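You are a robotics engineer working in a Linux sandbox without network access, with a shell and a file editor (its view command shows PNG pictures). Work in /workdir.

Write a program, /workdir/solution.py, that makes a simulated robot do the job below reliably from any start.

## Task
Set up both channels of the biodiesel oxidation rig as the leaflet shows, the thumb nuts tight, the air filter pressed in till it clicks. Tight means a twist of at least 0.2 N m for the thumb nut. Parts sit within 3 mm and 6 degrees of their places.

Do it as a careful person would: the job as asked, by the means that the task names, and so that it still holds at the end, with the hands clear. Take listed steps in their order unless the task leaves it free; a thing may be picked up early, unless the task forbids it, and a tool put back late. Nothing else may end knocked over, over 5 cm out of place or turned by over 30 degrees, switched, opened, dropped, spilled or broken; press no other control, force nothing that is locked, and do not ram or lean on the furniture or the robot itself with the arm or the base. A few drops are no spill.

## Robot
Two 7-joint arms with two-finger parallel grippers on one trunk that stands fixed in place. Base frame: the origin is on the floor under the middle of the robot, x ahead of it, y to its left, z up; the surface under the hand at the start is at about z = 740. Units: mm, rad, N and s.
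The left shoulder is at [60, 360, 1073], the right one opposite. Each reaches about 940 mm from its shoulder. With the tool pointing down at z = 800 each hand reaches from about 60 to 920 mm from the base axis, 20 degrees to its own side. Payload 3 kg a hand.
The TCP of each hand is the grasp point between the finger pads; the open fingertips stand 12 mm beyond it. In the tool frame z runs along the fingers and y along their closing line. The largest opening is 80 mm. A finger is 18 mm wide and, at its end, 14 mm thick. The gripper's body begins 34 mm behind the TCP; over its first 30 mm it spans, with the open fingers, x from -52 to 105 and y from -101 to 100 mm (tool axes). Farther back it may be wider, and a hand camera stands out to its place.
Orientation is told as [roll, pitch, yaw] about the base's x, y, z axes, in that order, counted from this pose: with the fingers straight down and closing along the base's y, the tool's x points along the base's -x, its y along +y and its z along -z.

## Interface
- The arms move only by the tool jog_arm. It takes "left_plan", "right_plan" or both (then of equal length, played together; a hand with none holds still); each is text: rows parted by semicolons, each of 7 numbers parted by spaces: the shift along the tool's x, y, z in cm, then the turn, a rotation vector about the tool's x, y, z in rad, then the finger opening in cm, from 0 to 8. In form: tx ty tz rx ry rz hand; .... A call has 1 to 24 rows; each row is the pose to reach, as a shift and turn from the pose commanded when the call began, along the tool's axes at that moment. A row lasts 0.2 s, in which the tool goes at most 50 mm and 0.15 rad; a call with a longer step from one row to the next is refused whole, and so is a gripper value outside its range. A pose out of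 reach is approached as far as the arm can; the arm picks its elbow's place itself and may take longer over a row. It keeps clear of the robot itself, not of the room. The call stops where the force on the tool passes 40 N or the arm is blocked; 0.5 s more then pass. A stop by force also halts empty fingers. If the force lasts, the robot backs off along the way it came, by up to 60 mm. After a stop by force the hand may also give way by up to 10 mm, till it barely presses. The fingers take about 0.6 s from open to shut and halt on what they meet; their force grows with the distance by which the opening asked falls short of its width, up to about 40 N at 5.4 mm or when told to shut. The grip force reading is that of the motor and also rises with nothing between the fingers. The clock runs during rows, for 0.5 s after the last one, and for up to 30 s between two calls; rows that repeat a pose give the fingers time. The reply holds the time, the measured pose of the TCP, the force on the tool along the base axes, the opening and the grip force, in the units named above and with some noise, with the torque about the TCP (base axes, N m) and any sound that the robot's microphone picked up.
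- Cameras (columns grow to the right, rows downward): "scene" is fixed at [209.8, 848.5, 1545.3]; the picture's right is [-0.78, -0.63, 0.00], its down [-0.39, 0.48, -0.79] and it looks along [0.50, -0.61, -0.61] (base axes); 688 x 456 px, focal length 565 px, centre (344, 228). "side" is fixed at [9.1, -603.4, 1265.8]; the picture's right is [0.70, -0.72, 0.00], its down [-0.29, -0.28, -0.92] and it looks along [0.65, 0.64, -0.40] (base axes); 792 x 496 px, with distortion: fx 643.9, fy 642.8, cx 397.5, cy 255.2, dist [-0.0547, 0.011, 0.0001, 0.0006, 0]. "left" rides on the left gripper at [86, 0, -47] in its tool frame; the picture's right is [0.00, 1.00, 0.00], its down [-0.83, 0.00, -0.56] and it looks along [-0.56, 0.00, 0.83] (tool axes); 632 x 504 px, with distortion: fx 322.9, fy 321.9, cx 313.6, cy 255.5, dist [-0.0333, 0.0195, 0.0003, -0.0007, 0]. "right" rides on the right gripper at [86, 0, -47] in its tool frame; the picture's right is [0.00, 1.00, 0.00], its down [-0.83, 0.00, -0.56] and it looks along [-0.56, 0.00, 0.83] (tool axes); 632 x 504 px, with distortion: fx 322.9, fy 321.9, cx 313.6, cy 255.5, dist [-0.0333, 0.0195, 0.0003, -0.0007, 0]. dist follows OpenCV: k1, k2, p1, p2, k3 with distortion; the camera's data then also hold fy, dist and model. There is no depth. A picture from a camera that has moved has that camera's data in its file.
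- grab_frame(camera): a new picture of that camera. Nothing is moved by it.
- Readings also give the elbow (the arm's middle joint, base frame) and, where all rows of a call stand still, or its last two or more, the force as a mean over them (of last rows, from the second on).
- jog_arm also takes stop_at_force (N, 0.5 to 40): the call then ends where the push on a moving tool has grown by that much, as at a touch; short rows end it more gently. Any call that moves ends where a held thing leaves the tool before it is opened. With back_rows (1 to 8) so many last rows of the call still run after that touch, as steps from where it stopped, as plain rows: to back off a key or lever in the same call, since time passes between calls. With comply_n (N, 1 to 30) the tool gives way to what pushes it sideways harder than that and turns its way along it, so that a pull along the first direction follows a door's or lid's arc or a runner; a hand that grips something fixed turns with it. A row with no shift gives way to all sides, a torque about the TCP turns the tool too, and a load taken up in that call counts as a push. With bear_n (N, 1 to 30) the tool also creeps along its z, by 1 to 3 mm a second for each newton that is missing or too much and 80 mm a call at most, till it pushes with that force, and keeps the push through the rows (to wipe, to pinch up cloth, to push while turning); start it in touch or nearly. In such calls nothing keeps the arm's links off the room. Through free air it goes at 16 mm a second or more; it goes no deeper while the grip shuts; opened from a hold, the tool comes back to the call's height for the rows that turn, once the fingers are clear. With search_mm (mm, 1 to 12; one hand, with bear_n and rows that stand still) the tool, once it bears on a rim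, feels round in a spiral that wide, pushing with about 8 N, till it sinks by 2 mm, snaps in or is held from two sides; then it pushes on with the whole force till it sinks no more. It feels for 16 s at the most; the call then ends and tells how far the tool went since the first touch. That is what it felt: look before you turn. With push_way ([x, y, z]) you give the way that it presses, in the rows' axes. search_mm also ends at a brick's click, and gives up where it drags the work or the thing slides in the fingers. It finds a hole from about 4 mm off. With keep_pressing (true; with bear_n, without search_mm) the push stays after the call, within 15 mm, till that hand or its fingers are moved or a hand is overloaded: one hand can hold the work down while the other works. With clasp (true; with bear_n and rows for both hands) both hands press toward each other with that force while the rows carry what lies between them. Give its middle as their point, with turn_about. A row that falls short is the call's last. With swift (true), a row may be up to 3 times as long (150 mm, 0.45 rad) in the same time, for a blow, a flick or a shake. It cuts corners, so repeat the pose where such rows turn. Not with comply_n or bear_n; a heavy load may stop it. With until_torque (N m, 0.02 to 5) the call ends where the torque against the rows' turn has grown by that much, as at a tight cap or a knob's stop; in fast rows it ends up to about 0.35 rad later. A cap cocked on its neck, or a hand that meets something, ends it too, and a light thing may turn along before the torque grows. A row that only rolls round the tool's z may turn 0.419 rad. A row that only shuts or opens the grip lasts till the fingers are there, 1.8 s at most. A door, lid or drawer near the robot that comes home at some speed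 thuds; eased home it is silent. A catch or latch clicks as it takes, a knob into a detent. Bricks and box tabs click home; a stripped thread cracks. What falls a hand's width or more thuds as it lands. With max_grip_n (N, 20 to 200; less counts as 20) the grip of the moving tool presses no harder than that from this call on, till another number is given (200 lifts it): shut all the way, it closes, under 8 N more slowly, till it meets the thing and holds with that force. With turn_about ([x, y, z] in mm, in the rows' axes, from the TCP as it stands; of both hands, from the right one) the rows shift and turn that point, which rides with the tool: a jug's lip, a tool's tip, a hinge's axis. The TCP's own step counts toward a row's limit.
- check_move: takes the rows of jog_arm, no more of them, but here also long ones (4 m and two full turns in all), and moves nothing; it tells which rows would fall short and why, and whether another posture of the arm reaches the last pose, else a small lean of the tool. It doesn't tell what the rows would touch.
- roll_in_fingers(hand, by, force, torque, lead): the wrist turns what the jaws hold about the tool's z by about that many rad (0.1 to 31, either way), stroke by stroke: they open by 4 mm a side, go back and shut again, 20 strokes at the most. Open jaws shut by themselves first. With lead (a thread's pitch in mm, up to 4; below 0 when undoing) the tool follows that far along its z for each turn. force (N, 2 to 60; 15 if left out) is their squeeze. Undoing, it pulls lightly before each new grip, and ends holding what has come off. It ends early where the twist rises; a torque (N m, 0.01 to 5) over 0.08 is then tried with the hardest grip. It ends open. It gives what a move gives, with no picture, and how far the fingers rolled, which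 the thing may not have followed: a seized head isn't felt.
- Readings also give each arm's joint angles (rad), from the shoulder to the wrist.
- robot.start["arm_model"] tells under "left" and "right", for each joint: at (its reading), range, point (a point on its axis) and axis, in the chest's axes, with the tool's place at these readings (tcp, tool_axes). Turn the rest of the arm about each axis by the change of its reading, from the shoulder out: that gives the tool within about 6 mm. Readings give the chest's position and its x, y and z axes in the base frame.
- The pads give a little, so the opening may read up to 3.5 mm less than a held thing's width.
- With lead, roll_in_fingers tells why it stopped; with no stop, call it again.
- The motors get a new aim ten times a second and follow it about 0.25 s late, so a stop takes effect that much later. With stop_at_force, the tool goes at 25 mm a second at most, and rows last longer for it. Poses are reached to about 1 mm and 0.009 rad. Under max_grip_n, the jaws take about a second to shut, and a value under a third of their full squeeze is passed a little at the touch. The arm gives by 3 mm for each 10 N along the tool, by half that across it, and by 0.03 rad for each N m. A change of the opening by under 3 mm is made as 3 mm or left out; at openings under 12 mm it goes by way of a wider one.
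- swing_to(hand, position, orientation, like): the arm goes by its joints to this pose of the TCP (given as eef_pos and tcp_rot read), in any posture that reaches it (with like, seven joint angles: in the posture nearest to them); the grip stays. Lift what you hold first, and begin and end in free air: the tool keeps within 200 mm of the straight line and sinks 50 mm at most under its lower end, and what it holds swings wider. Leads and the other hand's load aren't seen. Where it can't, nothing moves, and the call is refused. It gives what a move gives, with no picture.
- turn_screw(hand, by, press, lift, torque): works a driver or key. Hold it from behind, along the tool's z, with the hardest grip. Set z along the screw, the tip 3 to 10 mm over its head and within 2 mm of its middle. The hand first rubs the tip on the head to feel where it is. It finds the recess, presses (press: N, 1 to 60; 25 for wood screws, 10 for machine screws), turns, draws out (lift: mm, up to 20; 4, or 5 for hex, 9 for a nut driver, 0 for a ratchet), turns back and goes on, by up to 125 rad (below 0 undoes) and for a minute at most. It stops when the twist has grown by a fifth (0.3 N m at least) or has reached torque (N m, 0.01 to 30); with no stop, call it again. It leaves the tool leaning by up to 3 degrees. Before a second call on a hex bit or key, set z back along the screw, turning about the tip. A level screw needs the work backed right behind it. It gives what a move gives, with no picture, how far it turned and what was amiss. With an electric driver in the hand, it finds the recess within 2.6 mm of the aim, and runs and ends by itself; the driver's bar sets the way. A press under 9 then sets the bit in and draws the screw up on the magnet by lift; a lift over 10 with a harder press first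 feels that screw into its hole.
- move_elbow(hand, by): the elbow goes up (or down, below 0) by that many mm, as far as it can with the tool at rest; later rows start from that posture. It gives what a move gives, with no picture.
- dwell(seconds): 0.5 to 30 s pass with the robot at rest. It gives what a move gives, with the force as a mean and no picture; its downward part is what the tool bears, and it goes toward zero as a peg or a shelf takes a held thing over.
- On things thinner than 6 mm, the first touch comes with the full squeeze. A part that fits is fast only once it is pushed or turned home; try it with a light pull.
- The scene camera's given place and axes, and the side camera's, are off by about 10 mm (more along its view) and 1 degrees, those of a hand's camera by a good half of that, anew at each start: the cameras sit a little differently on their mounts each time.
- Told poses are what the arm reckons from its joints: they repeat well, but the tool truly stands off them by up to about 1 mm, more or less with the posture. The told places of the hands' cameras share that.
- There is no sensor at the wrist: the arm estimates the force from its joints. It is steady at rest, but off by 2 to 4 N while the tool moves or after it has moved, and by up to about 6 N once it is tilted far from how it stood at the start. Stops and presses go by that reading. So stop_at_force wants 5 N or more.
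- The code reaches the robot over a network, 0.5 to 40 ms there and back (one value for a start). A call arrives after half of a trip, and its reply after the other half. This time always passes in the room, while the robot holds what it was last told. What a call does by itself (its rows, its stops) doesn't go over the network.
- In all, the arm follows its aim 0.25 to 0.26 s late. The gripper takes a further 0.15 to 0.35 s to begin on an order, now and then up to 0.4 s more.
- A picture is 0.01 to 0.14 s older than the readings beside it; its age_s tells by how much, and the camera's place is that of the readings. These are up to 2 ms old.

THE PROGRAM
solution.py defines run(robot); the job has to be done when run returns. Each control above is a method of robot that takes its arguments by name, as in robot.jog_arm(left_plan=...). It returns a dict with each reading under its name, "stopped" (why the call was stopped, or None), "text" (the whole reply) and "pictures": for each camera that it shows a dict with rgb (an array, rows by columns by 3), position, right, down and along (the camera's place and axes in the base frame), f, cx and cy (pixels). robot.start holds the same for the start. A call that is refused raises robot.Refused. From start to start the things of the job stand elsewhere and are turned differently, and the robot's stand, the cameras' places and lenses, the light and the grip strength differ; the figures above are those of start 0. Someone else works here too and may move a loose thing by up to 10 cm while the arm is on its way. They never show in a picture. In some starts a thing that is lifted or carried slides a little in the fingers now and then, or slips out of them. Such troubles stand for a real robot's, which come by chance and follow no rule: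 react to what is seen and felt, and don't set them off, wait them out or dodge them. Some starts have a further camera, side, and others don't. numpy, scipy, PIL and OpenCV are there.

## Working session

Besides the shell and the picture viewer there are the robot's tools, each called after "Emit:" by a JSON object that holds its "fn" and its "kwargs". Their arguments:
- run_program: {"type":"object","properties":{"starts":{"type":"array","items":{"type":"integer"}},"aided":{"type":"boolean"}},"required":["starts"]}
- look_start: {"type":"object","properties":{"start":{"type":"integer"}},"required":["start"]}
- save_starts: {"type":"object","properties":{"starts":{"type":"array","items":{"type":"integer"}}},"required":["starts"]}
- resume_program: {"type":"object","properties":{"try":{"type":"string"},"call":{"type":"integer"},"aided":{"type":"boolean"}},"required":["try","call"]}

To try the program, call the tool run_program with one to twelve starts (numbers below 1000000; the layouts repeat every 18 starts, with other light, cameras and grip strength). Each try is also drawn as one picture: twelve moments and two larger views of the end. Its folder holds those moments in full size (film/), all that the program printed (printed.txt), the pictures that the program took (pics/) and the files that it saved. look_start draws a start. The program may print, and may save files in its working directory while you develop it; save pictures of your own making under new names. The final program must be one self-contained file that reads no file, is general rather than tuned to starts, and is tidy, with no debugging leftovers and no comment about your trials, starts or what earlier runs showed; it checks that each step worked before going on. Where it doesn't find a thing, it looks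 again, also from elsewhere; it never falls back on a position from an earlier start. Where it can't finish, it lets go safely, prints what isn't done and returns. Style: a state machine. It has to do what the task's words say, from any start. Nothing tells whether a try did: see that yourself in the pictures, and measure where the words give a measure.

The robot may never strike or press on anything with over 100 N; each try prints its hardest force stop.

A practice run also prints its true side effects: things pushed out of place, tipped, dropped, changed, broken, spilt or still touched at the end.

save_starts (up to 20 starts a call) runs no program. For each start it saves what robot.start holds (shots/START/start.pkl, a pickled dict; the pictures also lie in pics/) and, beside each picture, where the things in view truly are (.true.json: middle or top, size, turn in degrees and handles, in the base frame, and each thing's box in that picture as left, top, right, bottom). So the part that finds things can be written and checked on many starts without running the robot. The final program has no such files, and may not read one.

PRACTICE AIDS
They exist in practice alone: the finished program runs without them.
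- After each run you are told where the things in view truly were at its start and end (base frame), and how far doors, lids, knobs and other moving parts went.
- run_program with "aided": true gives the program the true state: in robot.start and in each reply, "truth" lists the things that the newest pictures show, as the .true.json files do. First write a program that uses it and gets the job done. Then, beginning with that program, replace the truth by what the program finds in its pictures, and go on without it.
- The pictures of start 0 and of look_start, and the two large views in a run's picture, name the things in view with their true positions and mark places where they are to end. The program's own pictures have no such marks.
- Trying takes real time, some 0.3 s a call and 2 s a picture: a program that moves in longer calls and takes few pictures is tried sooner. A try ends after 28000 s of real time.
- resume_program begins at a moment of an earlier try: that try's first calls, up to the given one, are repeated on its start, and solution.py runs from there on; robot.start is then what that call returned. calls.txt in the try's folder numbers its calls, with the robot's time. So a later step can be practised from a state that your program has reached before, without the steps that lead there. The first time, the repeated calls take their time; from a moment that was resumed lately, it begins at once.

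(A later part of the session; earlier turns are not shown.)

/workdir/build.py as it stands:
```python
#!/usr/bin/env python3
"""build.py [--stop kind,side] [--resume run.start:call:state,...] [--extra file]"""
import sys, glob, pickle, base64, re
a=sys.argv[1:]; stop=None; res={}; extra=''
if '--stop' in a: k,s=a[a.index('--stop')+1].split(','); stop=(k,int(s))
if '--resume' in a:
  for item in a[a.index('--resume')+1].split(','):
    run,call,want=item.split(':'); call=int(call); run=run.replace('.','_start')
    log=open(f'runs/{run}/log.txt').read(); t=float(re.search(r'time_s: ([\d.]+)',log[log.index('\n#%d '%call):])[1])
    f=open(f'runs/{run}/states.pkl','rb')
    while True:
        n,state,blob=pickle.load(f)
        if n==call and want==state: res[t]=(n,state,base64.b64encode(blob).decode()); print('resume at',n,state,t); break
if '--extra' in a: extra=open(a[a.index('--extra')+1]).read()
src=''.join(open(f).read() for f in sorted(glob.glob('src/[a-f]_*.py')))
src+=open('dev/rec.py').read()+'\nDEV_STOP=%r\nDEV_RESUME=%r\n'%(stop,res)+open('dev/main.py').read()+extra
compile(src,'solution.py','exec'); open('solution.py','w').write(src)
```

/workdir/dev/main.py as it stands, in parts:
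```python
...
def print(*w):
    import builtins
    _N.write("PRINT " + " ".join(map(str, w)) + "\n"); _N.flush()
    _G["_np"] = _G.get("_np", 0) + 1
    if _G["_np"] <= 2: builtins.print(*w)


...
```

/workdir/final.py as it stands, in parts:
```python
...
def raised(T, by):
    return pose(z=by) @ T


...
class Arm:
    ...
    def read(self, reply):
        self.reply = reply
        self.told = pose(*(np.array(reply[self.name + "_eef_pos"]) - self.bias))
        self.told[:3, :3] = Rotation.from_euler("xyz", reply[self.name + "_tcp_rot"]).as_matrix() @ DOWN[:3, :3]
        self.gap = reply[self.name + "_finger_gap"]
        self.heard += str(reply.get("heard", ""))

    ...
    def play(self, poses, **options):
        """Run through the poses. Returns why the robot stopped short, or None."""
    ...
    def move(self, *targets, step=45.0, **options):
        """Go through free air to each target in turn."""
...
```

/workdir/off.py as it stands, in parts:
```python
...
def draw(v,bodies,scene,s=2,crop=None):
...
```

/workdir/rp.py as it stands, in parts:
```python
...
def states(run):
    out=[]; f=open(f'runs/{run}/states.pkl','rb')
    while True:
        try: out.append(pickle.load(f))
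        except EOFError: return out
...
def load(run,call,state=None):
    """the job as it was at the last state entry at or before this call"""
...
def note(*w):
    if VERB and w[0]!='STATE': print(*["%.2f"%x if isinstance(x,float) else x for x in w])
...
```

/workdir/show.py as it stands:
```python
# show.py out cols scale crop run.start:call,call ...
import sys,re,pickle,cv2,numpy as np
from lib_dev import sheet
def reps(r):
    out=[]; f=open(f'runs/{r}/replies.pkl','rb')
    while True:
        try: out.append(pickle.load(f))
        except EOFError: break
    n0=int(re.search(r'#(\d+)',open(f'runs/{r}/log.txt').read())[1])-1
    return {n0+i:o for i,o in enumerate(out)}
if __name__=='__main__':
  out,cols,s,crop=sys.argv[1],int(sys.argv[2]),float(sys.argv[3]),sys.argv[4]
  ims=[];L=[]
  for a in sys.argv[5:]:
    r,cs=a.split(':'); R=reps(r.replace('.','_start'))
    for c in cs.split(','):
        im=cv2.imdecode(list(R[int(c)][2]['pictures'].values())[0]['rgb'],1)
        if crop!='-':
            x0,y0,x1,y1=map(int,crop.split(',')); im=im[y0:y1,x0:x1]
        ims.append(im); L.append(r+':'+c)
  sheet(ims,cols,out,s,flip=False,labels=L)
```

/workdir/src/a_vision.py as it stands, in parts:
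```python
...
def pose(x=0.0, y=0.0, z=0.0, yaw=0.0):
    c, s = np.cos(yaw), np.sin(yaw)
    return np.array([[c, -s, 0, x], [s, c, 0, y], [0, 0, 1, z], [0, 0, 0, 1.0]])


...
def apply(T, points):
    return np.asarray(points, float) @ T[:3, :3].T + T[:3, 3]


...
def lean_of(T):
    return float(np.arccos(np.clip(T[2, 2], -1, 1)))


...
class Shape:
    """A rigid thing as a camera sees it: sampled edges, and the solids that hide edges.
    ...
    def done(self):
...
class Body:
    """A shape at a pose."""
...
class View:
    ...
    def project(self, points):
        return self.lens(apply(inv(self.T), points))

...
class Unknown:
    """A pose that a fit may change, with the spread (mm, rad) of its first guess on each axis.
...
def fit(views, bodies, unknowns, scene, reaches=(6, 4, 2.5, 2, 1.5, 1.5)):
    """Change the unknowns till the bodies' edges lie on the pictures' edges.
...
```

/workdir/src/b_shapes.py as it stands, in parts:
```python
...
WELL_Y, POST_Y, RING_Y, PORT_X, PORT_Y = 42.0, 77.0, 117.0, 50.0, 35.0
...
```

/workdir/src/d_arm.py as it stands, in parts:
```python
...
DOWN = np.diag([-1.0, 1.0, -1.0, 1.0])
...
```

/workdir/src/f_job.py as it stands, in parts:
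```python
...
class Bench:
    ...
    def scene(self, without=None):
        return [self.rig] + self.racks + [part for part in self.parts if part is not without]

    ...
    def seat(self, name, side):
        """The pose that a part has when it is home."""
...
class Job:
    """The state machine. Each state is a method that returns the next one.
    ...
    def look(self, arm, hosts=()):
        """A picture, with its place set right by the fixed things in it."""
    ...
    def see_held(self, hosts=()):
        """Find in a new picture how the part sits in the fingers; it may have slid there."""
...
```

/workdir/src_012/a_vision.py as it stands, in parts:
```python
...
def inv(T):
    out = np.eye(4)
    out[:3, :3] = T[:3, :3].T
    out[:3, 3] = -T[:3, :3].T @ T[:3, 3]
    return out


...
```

```bash
cd /workdir && sed -n 1,330p src/a_vision.py
```

```text
import sys  # dev
from dataclasses import dataclass
from functools import cached_property
from itertools import chain, islice, product

import cv2
import numpy as np
from numpy.linalg import inv
from scipy.optimize import least_squares
from scipy.spatial.transform import Rotation

UP = np.array([0.0, 0.0, 1.0])

# Hue (degrees), its tolerance, and the least and most saturation.
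COLOURS = {"red": (0, 12, 0.25, 1.01), "orange": (21, 9, 0.35, 1.01), "yellow": (40, 10, 0.35, 1.01),
           "green": (139, 14, 0.24, 1.01), "glass": (162, 24, 0.045, 0.3), "sky": (202, 10, 0.2, 1.01),
           "blue": (221, 10, 0.33, 1.01)}


# ---------------------------------------------------------------- poses (4 x 4, mm)

def pose(x=0.0, y=0.0, z=0.0, yaw=0.0):
    c, s = np.cos(yaw), np.sin(yaw)
    return np.array([[c, -s, 0, x], [s, c, 0, y], [0, 0, 1, z], [0, 0, 0, 1.0]])


def twist(v):
    """The pose made of a shift and a rotation vector."""
    T = np.eye(4)
    T[:3, 3] = v[:3]
    T[:3, :3] = cv2.Rodrigues(np.array(v[3:], float))[0]
    return T


def untwist(T):
    return np.r_[T[:3, 3], Rotation.from_matrix(T[:3, :3]).as_rotvec()]


def turn(x=0.0, y=0.0, z=0.0):
    return twist([0, 0, 0, x, y, z])


def apply(T, points):
    return np.asarray(points, float) @ T[:3, :3].T + T[:3, 3]


def unit(v):
    return v / (np.linalg.norm(v, axis=-1, keepdims=True) + 1e-12)


def yaw_of(T):
    return float(np.arctan2(T[1, 0], T[0, 0]))


def lean_of(T):
    return float(np.arccos(np.clip(T[2, 2], -1, 1)))


def wrap(a):
    return (a + np.pi) % (2 * np.pi) - np.pi


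# ---------------------------------------------------------------- shapes

class Shape:
    """A rigid thing as a camera sees it: sampled edges, and the solids that hide edges.

    An edge's sign is +1 where its outer side is the brighter one, -1 where it is the
    darker one and 0 where either may be.
    """

    def __init__(self, clear=False):
        self.clear = clear
        self.edges = []
        self.cylinders = []
        self.boxes = []
        self.colour, self.spots, self.depth = None, np.zeros((0, 3)), 0.0

    def paint(self, colour, spots, depth=0.0):
        """Name the shape's colour, and points at which it shows from all sides; a band lies so deep round them."""
        self.colour, self.spots, self.depth = colour, np.array(spots, float), depth

    def add(self, other, T):
        """Take in another shape, set upright at a multiple of a quarter turn."""
        s = other.samples
        self.edges.append(np.c_[apply(T, s[:, :3]), s[:, 3:6] @ T[:3, :3].T, s[:, 6:9] @ T[:3, :3].T, s[:, 9:]])
        for x, y, z0, z1, r in () if other.clear else other.cylinders:
            self.cylinders.append((*apply(T, (x, y, z0)), z1 + T[2, 3], r))
        for box in other.boxes:
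            self.boxes.append(np.sort(apply(T, box.reshape(2, 3)), axis=0).ravel())

    def edge(self, points, along, outward, sign=0, radius=0.0):
        n = len(points)
        self.edges.append(np.c_[points, np.broadcast_to(along, (n, 3)), np.broadcast_to(outward, (n, 3)),
                                np.full(n, radius), np.full(n, sign)])

    def circle(self, x, y, z, r, sign=0, start=0.0, end=2 * np.pi):
        n = int(np.clip((end - start) * r / 2.0, 4 + 2 * (end - start), 48))
        a = start + (np.arange(n) + 0.5) / n * (end - start)
        out = np.c_[np.cos(a), np.sin(a), np.zeros(n)]
        self.edge(r * out + (x, y, z), np.cross(UP, out), out, sign)

    def line(self, a, b, outward=(0, 0, 0), sign=0, radius=0.0):
        a, b = np.array(a, float), np.array(b, float)
        n = int(np.clip(np.linalg.norm(b - a) / 2.0, 3, 22))
        self.edge(a + np.outer((np.arange(n) + 0.5) / n, b - a), unit(b - a), outward, sign, radius)

    def rod(self, a, b, r, sign=0):
        """The two outlines of a round bar."""
        self.line(a, b, sign=sign, radius=r)
        self.line(a, b, sign=sign, radius=-r)

    def cylinder(self, x, y, z0, z1, r, ends=(True, True), sign=0):
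        margin = min(1.5, (z1 - z0) / 4)
        self.rod((x, y, z0 + margin), (x, y, z1 - margin), r, sign)
        for z, seen in zip((z0, z1), ends):
            if seen:
                self.circle(x, y, z, r)
        self.cylinders.append((x, y, z0, z1, r))

    def box(self, lo, hi, inset=2.0, foot=True):
        lo, hi = np.array(lo, float), np.array(hi, float)
        for axis in range(3):
            u, v = (axis + 1) % 3, (axis + 2) % 3
            for cu in (lo, hi):
                for cv in (lo, hi):
                    a, b = np.zeros(3), np.zeros(3)
                    a[u] = b[u] = cu[u]
                    a[v] = b[v] = cv[v]
                    a[axis], b[axis] = lo[axis] + inset, hi[axis] - inset
                    if foot or max(a[2], b[2]) > lo[2]:
                        self.line(a, b)
        self.boxes.append(np.r_[lo, hi])

    def done(self):
        self.samples = np.vstack(self.edges) if self.edges else np.zeros((0, 11))
        self.cylinders = np.array(self.cylinders, float).reshape(-1, 5)
        self.boxes = np.array(self.boxes, float).reshape(-1, 6)
        x, y, z0, z1, r = self.cylinders.T
        corners = np.vstack([self.samples[:, :3], self.boxes.reshape(-1, 3),
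                             np.c_[x - r, y - r, z0], np.c_[x + r, y + r, z1]])
        self.lo, self.hi = corners.min(0), corners.max(0)
        self.bounds = np.r_[self.lo, self.hi][None]
        self.girth = min(self.hi[:2] - self.lo[:2]) / 2
        self.middle, self.radius = (self.lo + self.hi) / 2, np.linalg.norm(self.hi - self.lo) / 2
        return self

    @cached_property
    def skin(self):
        """Points a few mm apart on the solids' surfaces."""
        def marks(a, b, step=5.0):
            return np.linspace(a, b, int(np.ceil((b - a) / step)) + 1)

        points = []
        for box in self.boxes:
            p = np.stack(np.meshgrid(*map(marks, box[:3], box[3:])), -1).reshape(-1, 3)
            points.append(p[((p == box[:3]) | (p == box[3:])).any(1)])
        for x, y, z0, z1, r in self.cylinders:
            for radius, z in [(r, z) for z in marks(z0, z1, 8)] + [(q, z1) for q in marks(0, r, 7)[:-1]]:
                a = marks(0, 2 * np.pi, 3.5 / max(radius, 2))[1:]
                points.append(np.c_[x + radius * np.cos(a), y + radius * np.sin(a), np.full(len(a), z)])
        return np.vstack(points)

    def outline(self, eye):
        """Edge points, their directions and their outer sides, seen from eye."""
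        s = self.samples
        side = unit(np.cross(s[:, 3:6], s[:, :3] - eye))
        radius = s[:, 9:10]
        outward = np.where(radius != 0, side * np.sign(radius), s[:, 6:9])
        return s[:, :3] + side * radius, s[:, 3:6], outward

    def contains(self, points):
        x, y, z0, z1, r = self.cylinders.T[:, :, None]
        in_cylinders = (np.hypot(points[:, 0] - x, points[:, 1] - y) < r) & (points[:, 2] > z0) & (points[:, 2] < z1)
        in_boxes = ((points > self.boxes[:, None, :3]) & (points < self.boxes[:, None, 3:])).all(-1)
        return in_cylinders.any(0) | in_boxes.any(0)

    def hides(self, points, eye, grow):
        """Which points this shape, grown by so much, hides from eye."""
        d = eye - points
        d = np.where(np.abs(d) < 1e-9, 1e-9, d)

        def crossed(lo, hi):
            t0, t1 = (lo - grow - points) / d, (hi + grow - points) / d
            near, far = np.minimum(t0, t1).max(-1), np.maximum(t0, t1).min(-1)
            return (near < far) & (far > 0) & (near < 1)

        hidden = crossed(self.lo, self.hi)
        if not hidden.any():
            return hidden
        points, d = points[hidden], d[hidden]
        x, y, z0, z1, r = self.cylinders.T[:, :, None]
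        px, py = points[:, 0] - x, points[:, 1] - y
        a = d[:, 0] ** 2 + d[:, 1] ** 2
        b = px * d[:, 0] + py * d[:, 1]
        disc = b * b - a * (px * px + py * py - (r + grow) ** 2)
        root = np.sqrt(np.maximum(disc, 0))
        t0, t1 = (z0 - grow - points[:, 2]) / d[:, 2], (z1 + grow - points[:, 2]) / d[:, 2]
        near = np.maximum((-b - root) / a, np.minimum(t0, t1))
        far = np.minimum((-b + root) / a, np.maximum(t0, t1))
        hidden[hidden] = (((disc > 0) & (near < far) & (far > 0) & (near < 1)).any(0)
                          | crossed(self.boxes[:, None, :3], self.boxes[:, None, 3:]).any(0))
        return hidden


class Body:
    """A shape at a pose."""

    def __init__(self, shape, T):
        self.shape, self.T = shape, T

    @property
    def middle(self):
        return self.T[:3, :3] @ self.shape.middle + self.T[:3, 3]


def finger_shape(gap):
    """The gripper in its tool frame, as far as it hides things."""
    s = Shape()
    for side in (-1, 1):
        for x, y0, y1, z0, z1 in ((10, -1, 16, -9, 13), (11, 4, 22, -20, -5), (12, 2, 28, -40, -16)):
            ys = sorted((side * (gap / 2 + y0), side * (gap / 2 + y1)))
            s.boxes.append((-x, ys[0], z0, x, ys[1], z1))
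    s.boxes.append((-20, -101, -100, 20, 101, -34))
    return s.done()


# ---------------------------------------------------------------- pictures

class View:
    """A picture, with the pose that its camera had and the hand as it stood in the camera's frame."""

    def __init__(self, picture, T, hand):
        self.T, self.hand = T, hand
        self.rgb = np.asarray(picture["rgb"])
        self.image = cv2.GaussianBlur(self.rgb.astype(np.float32), (0, 0), 0.6)
        self.f = np.array([picture["f"], picture.get("fy", picture["f"])], float)
        self.c = np.array([picture["cx"], picture["cy"]], float)
        self.dist = np.array(picture.get("dist", np.zeros(5)), float)
        self.size = np.array(self.rgb.shape[1::-1])
        self.fields, self.masks = {}, {}

    @property
    def eye(self):
        return self.T[:3, 3]

    def lens(self, q):
        """Pixels of points that are given in the camera's frame."""
        z = np.maximum(q[..., 2], 1.0)
        x, y = np.clip(q[..., 0] / z, -2, 2), np.clip(q[..., 1] / z, -2, 2)
        k1, k2, p1, p2, k3 = self.dist
        r = x * x + y * y
        s = 1 + r * (k1 + r * (k2 + r * k3))
        return np.stack([x * s + 2 * p1 * x * y + p2 * (r + 2 * x * x),
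                         y * s + p1 * (r + 2 * y * y) + 2 * p2 * x * y], -1) * self.f + self.c

    def project(self, points):
        return self.lens(apply(inv(self.T), points))

    def inside(self, pixels, margin=4):
        return ((pixels > margin) & (pixels < self.size - 1 - margin)).all(-1)

    def sample(self, pixels, image=None):
        image = self.image if image is None else image
        pixels = np.asarray(pixels, np.float32)
        flat = pixels.reshape(-1, 2)
        rows = -(-len(flat) // 512)
        flat = np.resize(flat, (rows, 512, 2))
        out = cv2.remap(image, flat, None, cv2.INTER_LINEAR, borderMode=cv2.BORDER_REPLICATE)
        count = int(np.prod(pixels.shape[:-1]))
        return out.reshape((-1,) + image.shape[2:])[:count].reshape(pixels.shape[:-1] + image.shape[2:])

    def sees(self, points, scene, own=None, through_glass=True):
        """Which points lie in the picture with nothing of the scene in front of them."""
        seen = self.inside(self.project(points)) & ((points - self.eye) @ self.T[:3, 2] > 15)
        if not seen.any():
            return seen
        hand = Body(self.hand.shape, self.T @ self.hand.T)
        screens = [(hand, 0.7)] + [(b, -0.35) for b in scene if b is not own] + ([(own, -0.25)] if own else [])
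        middles = np.array([body.middle for body, _ in screens]) - self.eye
        along = np.maximum(unit(points[seen] - self.eye) @ middles.T, 0).max(0)
        misses = np.sqrt(np.maximum((middles ** 2).sum(1) - along ** 2, 0))
        for (body, grow), miss in zip(screens, misses):
            if miss < body.shape.radius and not (body.shape.clear and through_glass) and seen.any():
                back = inv(body.T)
                seen[seen] = ~body.shape.hides(apply(back, points[seen]), apply(back, self.eye), grow)
        return seen

    def edges_of(self, body, scene):
        """The body's visible edge samples: numbers, points (its own frame), pixels, normals."""
        points, along, outward = body.shape.outline(apply(inv(body.T), self.eye))
        index = np.flatnonzero(self.sees(apply(body.T, points), scene, body))
        points, along, outward = points[index], along[index], outward[index]
        M = inv(self.T) @ body.T
        pixels = self.lens(apply(M, points))
        step = self.lens(apply(M, points + 0.2 * along)) - pixels
        normals = unit(step)[:, ::-1] * (1, -1)
        side = ((self.lens(apply(M, points + 0.2 * outward)) - pixels) * normals).sum(1)
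        normals[side < 0] *= -1
        scale = 0.2 * self.f[0] / np.maximum(apply(M, points)[:, 2], 1)
        keep = np.linalg.norm(step, axis=1) > 0.25 * scale
        return index[keep], points[keep], pixels[keep], normals[keep]

    def field(self, scale):
        """Edges of about that many pixels' width, as strength times (cos, sin) of twice their direction."""
        if scale not in self.fields:
            image = cv2.GaussianBlur(self.image, (0, 0), 0.75 * scale)
            gx, gy = (cv2.Sobel(image, cv2.CV_32F, *d) * scale / 5 for d in ((1, 0), (0, 1)))
            light = 3 * (image.mean(2) + 20)
            doubled = np.dstack([(gx * gx - gy * gy).sum(2), 2 * (gx * gy).sum(2)]) / light[..., None]
            strength = np.linalg.norm(doubled, axis=2, keepdims=True)
            self.fields[scale] = doubled / (strength + 0.12)
        return self.fields[scale]

    def mask(self, colour):
        """Where the picture has this colour, once the grey of the room is made neutral."""
        if not self.masks:
            image = cv2.GaussianBlur(self.image, (0, 0), 0.9)
            pixels, cast = image[::4, ::4].reshape(-1, 3), np.ones(3)
            for tolerance in (0.3, 0.1, 0.06):
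                q = pixels / cast
                grey = pixels[(np.ptp(q, axis=1) < tolerance * q.max(1)) & (q.max(1) > 50) & (q.max(1) < 235)]
                if len(grey):
                    cast = np.median(grey / grey.mean(1, keepdims=True), axis=0)
            hue, sat, value = cv2.split(cv2.cvtColor((image / cast).astype(np.float32), cv2.COLOR_RGB2HSV))
            for name, (middle, width, least, most) in COLOURS.items():
                near = np.abs((hue - middle + 180) % 360 - 180) < width
                self.masks[name] = near & (sat > least) & (sat < most) & (value > 25)
            around = cv2.resize(cv2.medianBlur(value[::4, ::4].clip(0, 255).astype(np.uint8), 51), tuple(self.size))
            self.masks["black"] = (value < 0.78 * around) & (sat * value < 22)
```

```bash
cd /workdir && sed -n 330,426p src/a_vision.py; cat off.py | head -60; cat o21.py
```

```text
            self.masks["black"] = (value < 0.78 * around) & (sat * value < 22)
        return self.masks[colour].astype(np.float32)

    def contrast(self, pixels, normals, signs, offsets):
        """Strength of an edge across each normal, at each of the offsets along it."""
        along = normals[:, None, ::-1] * (1, -1)
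        line = pixels[:, None] + normals[:, None] * offsets[None, :, None]
        across = 0.75 * normals[:, None]
        outer = sum(self.sample(line + across + k * along) for k in (-1.2, 0, 1.2)) / 3
        inner = sum(self.sample(line - across + k * along) for k in (-1.2, 0, 1.2)) / 3
        step = outer - inner
        strength = np.linalg.norm(step, axis=2) / np.sqrt(3 * ((outer + inner).mean(2) / 2 + 20))
        return np.where(step.sum(2) * signs[:, None] < 0, 0.15 * strength, strength)

    def nearest_edges(self, pixels, normals, signs, reach):
        """For each sample the offset of the likeliest edge within reach, and a weight for it."""
        offsets = np.arange(-reach - 0.5, reach + 0.75, 0.5)
        g = self.contrast(pixels, normals, signs, offsets)
        peak = (g[:, 1:-1] >= g[:, :-2]) & (g[:, 1:-1] > g[:, 2:])
        nearness = np.exp(-0.5 * (offsets[1:-1] / (0.8 * reach)) ** 2)
        score = np.where(peak, np.sqrt(np.minimum(g[:, 1:-1], 3.0)), 0) * nearness
        k = score.argmax(1) + 1
        rows = np.arange(len(k))
        a, b, c = g[rows, k - 1], g[rows, k], g[rows, k + 1]
        found = offsets[k] + 0.25 * (a - c) / np.minimum(a - 2 * b + c, -1e-6)
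        weight = np.clip((b - 0.22) / 0.6, 0, 1) * (score.max(1) > 0)
        return np.where(weight > 0, found, 0), weight


# ---------------------------------------------------------------- fitting shapes to pictures

class Unknown:
    """A pose that a fit may change, with the spread (mm, rad) of its first guess on each axis.

    It moves bodies and views. The axes are those of the body's or the camera's own frame,
    or of the frame given in it; a spread of zero holds an axis fixed.
    """

    def __init__(self, movers, spread, frame=None):
        self.movers = list(movers)
        self.spread = np.array(spread, float)
        self.frame = np.eye(4) if frame is None else frame
        self.value = np.zeros(6)

    def change(self, step):
        self.value += step
        D = self.frame @ twist(step) @ inv(self.frame)
        for mover in self.movers:
            mover.T = mover.T @ D


def fit(views, bodies, unknowns, scene, reaches=(6, 4, 2.5, 2, 1.5, 1.5)):
    """Change the unknowns till the bodies' edges lie on the pictures' edges.

    Returns for each body the share of its visible edge samples that met an edge, and their number.
    """
    n = 6 * len(unknowns)
    spread = np.concatenate([u.spread for u in unknowns]) if unknowns else np.zeros(0)
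    free = spread > 0
    nudges = [twist(d) for d in np.diag([0.01] * 3 + [1e-4] * 3)]
    for reach in reaches:
        rows, gaps, weights = [], [], []
        met, seen = np.zeros(len(bodies)), np.zeros(len(bodies))
        for view in views:
            for b, body in enumerate(bodies):
                index, points, pixels, normals = view.edges_of(body, scene)
                if not len(index):
                    continue
                gap, weight = view.nearest_edges(pixels, normals, body.shape.samples[index, 10], reach)
                met[b] += ((np.abs(gap) < 1.1) * np.minimum(3 * weight, 1)).sum()
                seen[b] += len(index)
                M = inv(view.T) @ body.T
                J = np.zeros((len(index), n))
                for k, u in enumerate(unknowns):
                    moves_view = any(m is view for m in u.movers)
                    if moves_view or any(m is body for m in u.movers):
                        for axis in np.flatnonzero(u.spread):
                            D = u.frame @ nudges[axis] @ inv(u.frame)
                            moved = view.lens(apply(inv(D) @ M if moves_view else M @ D, points))
                            J[:, 6 * k + axis] = ((moved - pixels) * normals).sum(1) / (0.01 if axis < 3 else 1e-4)
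                rows.append(J[:, free])
                gaps.append(gap)
                weights.append(weight)
        if not rows or not free.any():
            break
        J, gap, weight = np.vstack(rows), np.concatenate(gaps), np.concatenate(weights)
        value = np.concatenate([u.value for u in unknowns])[free]
        prior = 6.0 / spread[free] ** 2
        step = np.zeros(free.sum())
        for scale in (reach, 0.5 * reach, 0.35 * reach, 0.35 * reach):
            w = weight / (1 + ((gap - J @ step) / scale) ** 2) ** 1.5
            step = np.linalg.solve((J * w[:, None]).T @ J + np.diag(prior), J.T @ (w * gap) - prior * value)
        full = np.zeros(n)
        full[free] = step
        for k, u in enumerate(unknowns):
            u.change(full[6 * k:6 * k + 6])
    return met / np.maximum(seen, 1), seen
# offline helpers
import pickle, json, time, sys, re, numpy as np, cv2, glob
from lib_dev import sheet, st
for f in sorted(glob.glob('src/[a-z]_*.py')): exec(compile(open(f).read(),f,'exec'))
np.set_printoptions(precision=2,suppress=True,linewidth=200)
def replies(run):
    out=[]; f=open(f'runs/{run}/replies.pkl','rb')
    while True:
        try: n,kw,o=pickle.load(f)
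        except EOFError: break
        for p in o['pictures'].values(): p['rgb']=cv2.imdecode(p['rgb'],1)
        out.append((n,kw,o))
    return out
class Fake:
    def __init__(s,start): s.start=start
def draw(v,bodies,scene,s=2,crop=None):
    im=cv2.resize(v.rgb,None,fx=s,fy=s,interpolation=cv2.INTER_CUBIC); U=[np.zeros((0,2))]
    for b in bodies:
        i,_,px,_=v.edges_of(b,scene); U.append(px)
        for u in px: cv2.circle(im,tuple(int(x) for x in (u+.5)*s*16-8),14 if s<3 else 20,(255,0,255),-1,cv2.LINE_AA,4)
    U=np.vstack(U)
    if crop and len(U):
        lo=np.maximum((U.min(0)-crop)*s,0).astype(int); hi=((U.max(0)+crop)*s).astype(int); im=im[lo[1]:hi[1],lo[0]:hi[0]]
    return im
# free fits of the held plate and of the rig in align pictures: how does the ear-stud offset change?
exec(open('rp.py').read())
import os
out=[]
for run in sys.argv[1:]:
    name=run.replace('.','_start'); S=states(name); L=open(f'runs/{name}/notes.txt').read().split('\n')
    for n,st,_ in S:
        if st!='align' or (name=='026_start103' and n>165) or (name=='026_start101' and n>175): continue
        job=load(run,n,'align')
        if job.part.name not in('cover','head'): continue
        views=[]; look=job.look; job.look=lambda *a:(views.append(look(*a)),views[-1])[1]
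        job.see_held(); v=views[0]; p=job.part; ear=40 if p.name=='cover' else 35; side=job.todo[0][1]
        rig=job.bench.rig; scene=job.bench.scene()
        seat=job.bench.seat(*job.todo[0])
        def rel(pT,rT): return inv(seat)[:3,:3]@(apply(pT,(ear,0,7))-apply(rT,(0,side*POST_Y,152)))
        base=rel(p.T,rig.T)
        b=Body(p.shape,p.T); sc=[x for x in scene if x is not p]+[b]
        (s1,),_=fit([v],[b],[Unknown([b],(2,2,2,.05,.05,.05))],sc,(3,2,1.5,1.5,1.5))
        r=Body(rig.shape,rig.T); sc=[x for x in scene if x is not rig]+[r]
        (s2,),_=fit([v],[r],[Unknown([r],(2,2,2,.02,.02,.02),pose(0,side*POST_Y,120))],sc,(3,2,1.5,1.5,1.5))
        low=[l for l in L if l.split()[:2]==[str(n+3),'lowered']]
        print(run,n,p.name,side,job.arm.name[0],'part %.2f'%s1,rel(b.T,rig.T)-base,(untwist(inv(p.T)@b.T)[3:]*1e3).round(),'rig %.2f'%s2,rel(p.T,r.T)-base,(untwist(inv(rig.T)@r.T)[3:]*1e3).round(),'| sum',(rel(b.T,r.T)-base)[:2],re.findall(r'\[.*?\]',low[0])[0] if low else '',flush=True)
```

```bash
cd /workdir && cat > o23.py <<'EOF'
# local fits of stud and ear in align pictures
exec(open('rp.py').read())
def subshape(sh,keep):
    s=Shape(); s.edges=[sh.samples[keep(sh.samples)]]; s.cylinders=list(sh.cylinders); s.boxes=list(sh.boxes); return s.done()
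ims=[]
for run in sys.argv[1:]:
    name=run.replace('.','_start'); S=states(name); L=open(f'runs/{name}/notes.txt').read().split('\n')
    for n,st,_ in S:
        if st!='align' or (name=='026_start103' and n>165) or (name=='026_start101' and n>175): continue
        job=load(run,n,'align')
        if job.part.name not in('cover','head'): continue
        views=[]; look=job.look; job.look=lambda *a:(views.append(look(*a)),views[-1])[1]
        job.see_held(); v=views[0]; p=job.part; ear=40 if p.name=='cover' else 35; side=job.todo[0][1]
        rig=job.bench.rig; scene=job.bench.scene(); seat=job.bench.seat(*job.todo[0]); Rs=inv(seat)[:3,:3]
        r=Body(subshape(rig.shape,lambda s:(np.hypot(s[:,0],s[:,1]-side*POST_Y)<7)&(s[:,2]>115)),rig.T); sc=[x for x in scene if x is not rig]+[r]
        (s2,),(n2,)=fit([v],[r],[Unknown([r],(2,2,0,0,0,0))],sc,(3,2,1.5,1.5,1.5))
        b=Body(subshape(p.shape,lambda s:np.hypot(s[:,0]-ear,s[:,1])<9.5),p.T); sc=[x for x in scene if x is not p]+[b]
        (s1,),(n1,)=fit([v],[b],[Unknown([b],(2,2,0,0,0,0))],sc,(3,2,1.5,1.5,1.5))
        ds=(Rs@(r.T-rig.T)[:3,3])[:2]; de=(Rs@(b.T-p.T)[:3,3])[:2]
        low=[l for l in L if l.split()[:2]==[str(n+3),'lowered']]
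        print(run,n,p.name,'%2d'%side,job.arm.name[0],'eye',apply(inv(p.T),v.eye).round(),'stud %.2f %2d'%(s2,n2),ds,'ear %.2f %2d'%(s1,n1),de,'ear-stud',de-ds,re.findall(r'\[.*?\]',low[0])[0] if low else '',flush=True)
        if len(ims)<6:
            c=v.project(apply(p.T,(ear,0,0))); im=draw(v,[rig,p],scene,5); x,y=(c*5).astype(int); ims.append(im[max(y-300,0):y+300,max(x-250,0):x+250])
cv2.imwrite('v/o23.png',np.vstack([np.hstack([cv2.resize(i,(500,600)) for i in (ims+ims*5)[k:k+3]]) for k in (0,3)])[...,::-1])
EOF
python3 o23.py 027.103 026.103 026.100 026.101 026.102 026.104 026.105 026.106 026.107
```

```text
027.103 170 cover -1 r eye [73. -4. 60.] stud 0.79 39 [0.09 0.16] ear 0.90 42 [ 0.02 -0.07] ear-stud [-0.06 -0.23] [-0.29  0.6  10.1 ]
027.103 200 cover -1 r eye [74. -4. 59.] stud 0.82 45 [0.11 0.13] ear 0.71 42 [ 0.03 -0.11] ear-stud [-0.07 -0.24] [-0.1   0.67 10.11]
027.103 219 cover -1 r eye [74. -4. 59.] stud 0.68 39 [0.06 0.2 ] ear 0.86 42 [ 0.05 -0.08] ear-stud [-0.   -0.28] [-0.8   0.94  8.29]
027.103 236 cover -1 r eye [73. -5. 60.] stud 0.85 40 [0.12 0.1 ] ear 0.71 42 [0.24 0.15] ear-stud [0.12 0.05] [0.01 0.18 5.69]
027.103 253 cover  1 l eye [86. -5. 74.] stud 0.88 51 [ 0.03 -0.05] ear 0.86 42 [-0.    0.07] ear-stud [-0.04  0.12] [ 0.03 -0.43  0.16]
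027.103 266 head  1 l eye [85. 14. 74.] stud 0.87 23 [-0.16 -0.08] ear 0.82 44 [0.04 0.03] ear-stud [0.19 0.11] [ 0.32 -0.3   3.87]
027.103 283 head -1 r eye [ 72. -19.  60.] stud 0.80 20 [-0.13  0.03] ear 0.70 43 [0.29 0.12] ear-stud [0.42 0.09] [-1.13  1.2   4.79]
027.103 300 head -1 r eye [ 72. -20.  60.] stud 0.87 23 [-0.3   0.14] ear 0.67 43 [-0.26 -0.09] ear-stud [ 0.04 -0.23] [-0.06  0.85  4.07]
026.103 153 cover -1 r eye [73. -4. 60.] stud 0.81 39 [0.12 0.08] ear 0.79 42 [ 0.04 -0.12] ear-stud [-0.08 -0.2 ] [-0.45  1.45  8.51]
026.103 161 cover -1 r eye [87. -5. 29.] stud 0.82 59 [-0.01  0.07] ear 0.70 42 [-0.01  0.12] ear-stud [-0.    0.06] [-0.63  0.95  9.86]
026.100 154 cover -1 r eye [86.  5. 63.] stud 0.81 50 [-0.14 -0.02] ear 0.87 42 [ 0.14 -0.01] ear-stud [0.28 0.01] [ 0.62  0.41 -0.15]
026.100 168 cover  1 l eye [89. -5. 68.] stud 0.81 51 [-0.06 -0.04] ear 0.86 42 [0.06 0.04] ear-stud [0.12 0.08] [ 0.35 -0.37 -0.03]
026.100 192 head  1 l eye [88. 17. 68.] stud 0.80 25 [-0.18 -0.08] ear 0.68 44 [-0.02  0.1 ] ear-stud [0.17 0.18] [0.6  0.04 4.29]
026.100 229 head -1 r eye [ 84. -15.  63.] stud 0.96 27 [ 0.13 -0.01] ear 0.73 44 [-0.2  -0.02] ear-stud [-0.33 -0.01] [ 0.16 -0.35  3.95]
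026.101 153 cover -1 r eye [79. 11. 51.] stud 0.77 51 [-0.12  0.02] ear 0.71 42 [0.11 0.03] ear-stud [0.23 0.02] [ 0.15 -0.15  3.81]
026.101 170 cover  1 l eye [85.  1. 57.] stud 0.81 54 [-0.13 -0.03] ear 0.48 42 [0.15 0.29] ear-stud [0.28 0.31] [-0.69 -1.39 10.83]
026.102 165 cover -1 r eye [89. -3. 74.] stud 0.90 48 [-0.07  0.02] ear 0.88 42 [ 0.14 -0.11] ear-stud [ 0.21 -0.13] [0.6  0.23 0.44]
026.102 179 cover  1 l eye [88. -0. 70.] stud 0.76 52 [ 0.02 -0.06] ear 0.80 42 [0.05 0.07] ear-stud [0.03 0.14] [ 0.3  -0.02  0.32]
026.102 203 head  1 l eye [86. 20. 70.] stud 0.88 24 [-0.29 -0.25] ear 0.68 44 [-0.05  0.05] ear-stud [0.24 0.3 ] [ 0.51 -0.2   4.56]
026.102 230 head -1 r eye [ 81. -23.  79.] stud 0.86 21 [-0.13  0.09] ear 0.73 44 [0.42 0.24] ear-stud [0.55 0.15] [ 0.38 -0.04  3.34]
026.104 152 cover -1 r eye [87. -1. 67.] stud 0.82 50 [-0.07 -0.01] ear 0.87 42 [0.05 0.2 ] ear-stud [0.12 0.21] [-0.04  0.32  4.27]
026.104 169 cover  1 l eye [85. -3. 58.] stud 0.91 53 [-0.04 -0.09] ear 0.75 42 [0.02 0.08] ear-stud [0.06 0.17] [ 0.07 -0.28  4.37]
026.104 186 head  1 l eye [84. 17. 59.] stud 0.81 26 [-0.28 -0.06] ear 0.62 44 [-0.    0.05] ear-stud [0.27 0.11] [ 0.52 -0.28  6.99]
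026.104 213 head -1 r eye [ 83. -22.  68.] stud 0.96 26 [-0.1   0.02] ear 0.77 44 [-0.38  0.12] ear-stud [-0.28  0.1 ] [-0.05 -0.14  7.23]
026.105 152 cover -1 r eye [91.  2. 66.] stud 0.76 54 [-0.01  0.05] ear 0.98 42 [ 0.15 -0.03] ear-stud [ 0.16 -0.08] [ 0.38 -0.07 -0.4 ]
026.105 166 cover  1 l eye [86. -4. 56.] stud 0.77 51 [-0.18 -0.  ] ear 0.62 42 [-0.09  0.04] ear-stud [0.09 0.04] [-0.35 -0.64  4.19]
026.105 183 head  1 l eye [85. 17. 57.] stud 0.80 29 [0.08 0.1 ] ear 0.61 44 [-0.07  0.1 ] ear-stud [-0.15 -0.01] [0.22 0.02 4.01]
026.105 210 head -1 r eye [ 86. -19.  72.] stud 0.87 23 [-0.39  0.28] ear 0.66 44 [0.76 0.28] ear-stud [ 1.16 -0.01] [-0.05  0.71  2.21]
026.106 153 cover -1 r eye [87.  3. 63.] stud 0.90 51 [-0.19 -0.01] ear 0.93 42 [0.12 0.  ] ear-stud [0.31 0.01] [ 0.66 -0.1   0.21]
026.106 167 cover  1 l eye [95. -2. 62.] stud 0.79 56 [-0.07 -0.02] ear 0.88 42 [0.03 0.02] ear-stud [0.11 0.05] [0.2  0.11 0.02]
026.106 191 head  1 l eye [92. 20. 62.] stud 0.80 30 [-0.15 -0.08] ear 0.73 44 [-0.02  0.01] ear-stud [0.13 0.09] [-0.18  0.25  3.9 ]
026.106 208 head -1 r eye [ 86. -16.  65.] stud 0.85 26 [-0.11 -0.01] ear 0.80 44 [0.27 0.07] ear-stud [0.39 0.08] [0.23 0.65 0.28]
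026.107 155 cover -1 r eye [89.  2. 64.] stud 0.69 54 [-0.08  0.16] ear 0.86 42 [0.14 0.02] ear-stud [ 0.22 -0.14] [ 0.16 -0.3   4.26]
026.107 182 cover  1 l eye [80. -1. 53.] stud 0.84 52 [-0.1   0.04] ear 0.64 42 [-0.04  0.02] ear-stud [ 0.06 -0.02] [ 0.01 -0.04  0.39]
026.107 206 head  1 l eye [77. 18. 53.] stud 0.86 25 [-0.13 -0.05] ear 0.72 44 [-0.01 -0.02] ear-stud [0.13 0.04] [0.33 0.18 4.07]
026.107 222 head -1 r eye [85. 24. 65.] stud 0.80 27 [-0.12  0.08] ear 0.57 44 [-0.25 -0.14] ear-stud [-0.13 -0.21] [ 0.09 -0.    4.3 ]
```

```bash
cd /workdir && cat > dev/x3.py <<'EOF'


TRIALS = [(w, r, a) for r, angles in ((0, (0,)), (0.8, (0, 90, 180, 270)), (1.3, (0, 90, 180, 270)), (0.8, (45, 135, 225, 315)), (0, (0, 0))) for a in angles for w in (0, 0.8)]


def _insert(self):
    if not TRIALS:
        return None
    arm, kind = self.arm, self.part.kind
    w, r, a = TRIALS.pop(0)
    seat = self.bench.seat(*self.todo[0])
    home = pose(*seat[:3, :3] @ (r * np.cos(np.radians(a)), r * np.sin(np.radians(a)), 0)) @ self.home()
    top = kind.entries[0]
    arm.move(raised(home, top + 4))
    if w:
        arm.play([pose(w * np.cos(b), w * np.sin(b), top + 0.5 - b / (2 * np.pi)) @ home for b in np.arange(24) * np.pi / 3])
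    stopped = arm.play([raised(home, h) for h in np.arange(top - 4.5 if w else top + 2.5, top - 10, -1.5)], stop_at_force=8)
    off = inv(seat)[:3, :3] @ (arm.tool - home)[:3, 3]
    before = self.held
    self.see_held()
    note("TRIAL", w, r, a, "swing %.0f" % (1e3 * lean_of(inv(before) @ self.held)), off, bool(stopped), arm.force)
    arm.move(raised(arm.goal, top + 12 - off[2]), step=10)
    self.setbacks = 0
    return self.put_back if lean_of(DOWN @ self.held) > 0.08 else self.align


Job.insert = _insert
EOF
python3 build.py --resume 026.103:155:insert,026.102:232:insert --extra dev/x3.py; grep -n "^ 23[0-3] " runs/026_start102/notes.txt | cut -c1-150
```

```text
resume at 155 insert 267.1
resume at 232 insert 404.7
342: 230 -- align
343: 231 look [-0.11 -0.22 -0.04  0.69  0.03 -0.09] [0.96 0.94 0.  ] [190.  32.   0.]
344: 231 in hand 0.53 0.83 [ 0.35  0.19  0.33 -0.06 -1.96  4.49] [  0.08  -0.05   1.26   0.19 -51.04  -5.32] SLID
345: 232 hover [-0.22  0.16 23.64]
346: 232 -- insert
347: 233 lowered True [ 0.38 -0.04  3.34] [0.6 2.  2.6]
```

```bash
cd /workdir && python3 build.py --resume 026.103:155:insert,026.106:169:insert --extra dev/x3.py
```

```text
resume at 155 insert 267.1
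resume at 169 insert 286.9
```

Emit:
{"fn": "resume_program", "kwargs": {"try": "026_start103", "call": 155}}

```text
start 103: the program ran to its end; ended at 968 s after 480 calls; force stops 0; side effects: ox lid1 is still touched; picture: runs/030_start103/film.png
truly, at the start (base frame, mm): heat sleeve middle [665.0, 243.0, 769.0], turned -82.0 degrees; reaction tube middle [775.0, 407.0, 806.0], turned -90.0 degrees; measuring cup middle [671.0, 421.0, 775.0], turned -60.0 degrees; cup cover middle [581.0, 280.0, 752.0], turned -102.0 degrees; tube head middle [587.0, 181.0, 747.0], turned 119.0 degrees; air lance middle [780.0, 300.0, 817.0], turned 0.0 degrees; electrode middle [757.0, -160.0, 788.0], turned -90.0 degrees; vapour bridge middle [807.0, -190.0, 796.0], turned -90.0 degrees; heat sleeve middle [685.0, -133.0, 769.0], turned -97.0 degrees; reaction tube middle [775.0, 347.0, 806.0], turned -90.0 degrees; measuring cup middle [603.0, -292.0, 775.0], turned -99.0 degrees; cup cover middle [599.0, -190.0, 752.0], turned 113.0 degrees; tube head middle [557.0, -94.0, 747.0], turned -74.0 degrees; air lance middle [780.0, 258.0, 817.0], turned 0.0 degrees; electrode middle [757.0, -210.0, 788.0], turned -90.0 degrees; vapour bridge middle [807.0, -290.0, 796.0], turned -90.0 degrees
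truly, at the end (base frame, mm): heat sleeve middle [725.0, 92.0, 779.0], turned -119.0 degrees; reaction tube middle [725.0, 93.0, 813.0], turned -158.0 degrees; measuring cup middle [725.0, 167.0, 830.0], turned -118.0 degrees; cup cover middle [581.0, 280.0, 752.0], turned -102.0 degrees; tube head middle [587.0, 181.0, 747.0], turned 119.0 degrees; air lance middle [780.0, 300.0, 817.0], turned 0.0 degrees; electrode middle [757.0, -160.0, 788.0], turned -90.0 degrees; vapour bridge middle [807.0, -190.0, 796.0], turned -90.0 degrees; heat sleeve middle [725.0, 8.0, 779.0], turned -129.0 degrees; reaction tube middle [725.0, 8.0, 813.0], turned -75.0 degrees; measuring cup middle [725.0, -68.0, 830.0], turned -57.0 degrees; cup cover middle [727.0, -58.0, 901.0], turned 90.0 degrees; tube head middle [557.0, -94.0, 747.0], turned -74.0 degrees; air lance middle [780.0, 258.0, 817.0], turned 0.0 degrees; electrode middle [757.0, -210.0, 788.0], turned -90.0 degrees; vapour bridge middle [807.0, -290.0, 796.0], turned -90.0 degrees
Not done: the cup cover of channel B
Not done: the cup cover of channel A
```

```bash
cd /workdir; grep -h -e TRIAL -e SETBACK -e Trace runs/030_start103/notes.txt | sed 's/  */ /g'
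```

```text
 158 TRIAL 0 0 0 swing 219 [-0.1 0.21 17.51] False [-1.3 -0.6 2.4]
 166 SETBACK 1 choose
 179 TRIAL 0.80 0 0 swing 3 [-0.52 0.54 18.3 ] False [-3.5 -1.3 2.7]
 185 TRIAL 0 0.80 0 swing 229 [ 0.07 0.61 18.72] False [-2. -2.2 6.6]
 198 SETBACK 1 recover
 198 SETBACK 2 search
 217 TRIAL 0.80 0.80 0 swing 226 [-0.22 0.12 19.22] False [-2.2 -2. 4.9]
 235 TRIAL 0 0.80 90 swing 1 [-0.26 0.02 17.92] False [0.6 0.2 2.6]
 242 TRIAL 0.80 0.80 90 swing 4 [-0.27 0.44 17.74] False [0.4 0.6 2.8]
 248 TRIAL 0 0.80 180 swing 128 [ 0.14 0.56 17.39] False [-1.8 0.4 1.6]
 267 TRIAL 0.80 0.80 180 swing 7 [ 0.33 0.26 17.88] False [-2.6 0.1 1.8]
 273 TRIAL 0 0.80 270 swing 216 [-0.54 0.19 18.57] False [-1.5 -1.8 4.2]
 281 SETBACK 1 choose
 294 TRIAL 0.80 0.80 270 swing 223 [-0.33 -0.2 18.6 ] False [-2.7 -2.8 4.2]
 312 TRIAL 0 1.30 0 swing 225 [-0.88 0.32 18.85] False [-1.3 -0.9 4.2]
 331 TRIAL 0.80 1.30 0 swing 242 [-0.55 0.37 18.41] False [-0.7 -2.3 4.3]
 349 TRIAL 0 1.30 90 swing 1 [-0.03 0.1 17.32] False [-0.5 -0.8 3.3]
 356 TRIAL 0.80 1.30 90 swing 1 [ 0.23 0.21 17.72] False [ 0.6 -0.1 1.8]
 362 TRIAL 0 1.30 180 swing 175 [ 0.46 0.38 18.59] False [-1.9 0.9 5.6]
 381 TRIAL 0.80 1.30 180 swing 33 [ 0.28 0.59 17.75] False [-3.1 0.9 2.7]
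 387 TRIAL 0 1.30 270 swing 218 [ 0.15 -0.62 19.7 ] False [0.3 0.4 3.8]
 406 TRIAL 0.80 1.30 270 swing 242 [ 0.29 -0.33 18.74] False [ 0.4 -0.9 4.4]
 414 SETBACK 1 choose
 426 TRIAL 0 0.80 45 swing 147 [-0.76 0.14 17.42] False [0.2 0.6 1.5]
 439 SETBACK 1 recover
 439 SETBACK 2 search
 458 TRIAL 0.80 0.80 45 swing 60 [-0.8 -0.4 17.54] False [-1.9 -1.7 3.3]
 464 TRIAL 0 0.80 135 swing 157 [ 0.11 0.15 17.11] False [0. 0. 2.3]
 483 TRIAL 0.80 0.80 135 swing 10 [-0.43 0.24 17.89] False [ 0. -0.4 3.6]
 489 TRIAL 0 0.80 225 swing 191 [ 0.26 0.61 18.78] False [-0.9 -0.9 5. ]
 508 TRIAL 0.80 0.80 225 swing 44 [ 0.05 0.95 18.25] False [-5.5 -1.6 4.5]
 514 TRIAL 0 0.80 315 swing 203 [-0.44 0.44 18.07] False [-2.9 -2.5 5.4]
 523 SETBACK 1 choose
 536 TRIAL 0.80 0.80 315 swing 153 [ 0.55 0.8 19.34] False [-4.1 0.7 4.6]
 544 SETBACK 1 choose
 556 TRIAL 0 0 0 swing 109 [ 0.95 0.77 17.34] False [-2. 2.5 2.8]
 564 SETBACK 1 choose
 577 TRIAL 0.80 0 0 swing 154 [ 0.11 0.53 19.53] False [-1.7 1.3 5.2]
 585 SETBACK 1 choose
 597 TRIAL 0 0 0 swing 163 [ 0.42 0.28 19.43] False [-2.3 -0.1 5.1]
 605 SETBACK 1 choose
 618 TRIAL 0.80 0 0 swing 175 [ 0.28 0.4 19.04] False [-3.4 0. 5.3]
 626 SETBACK 1 choose
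```

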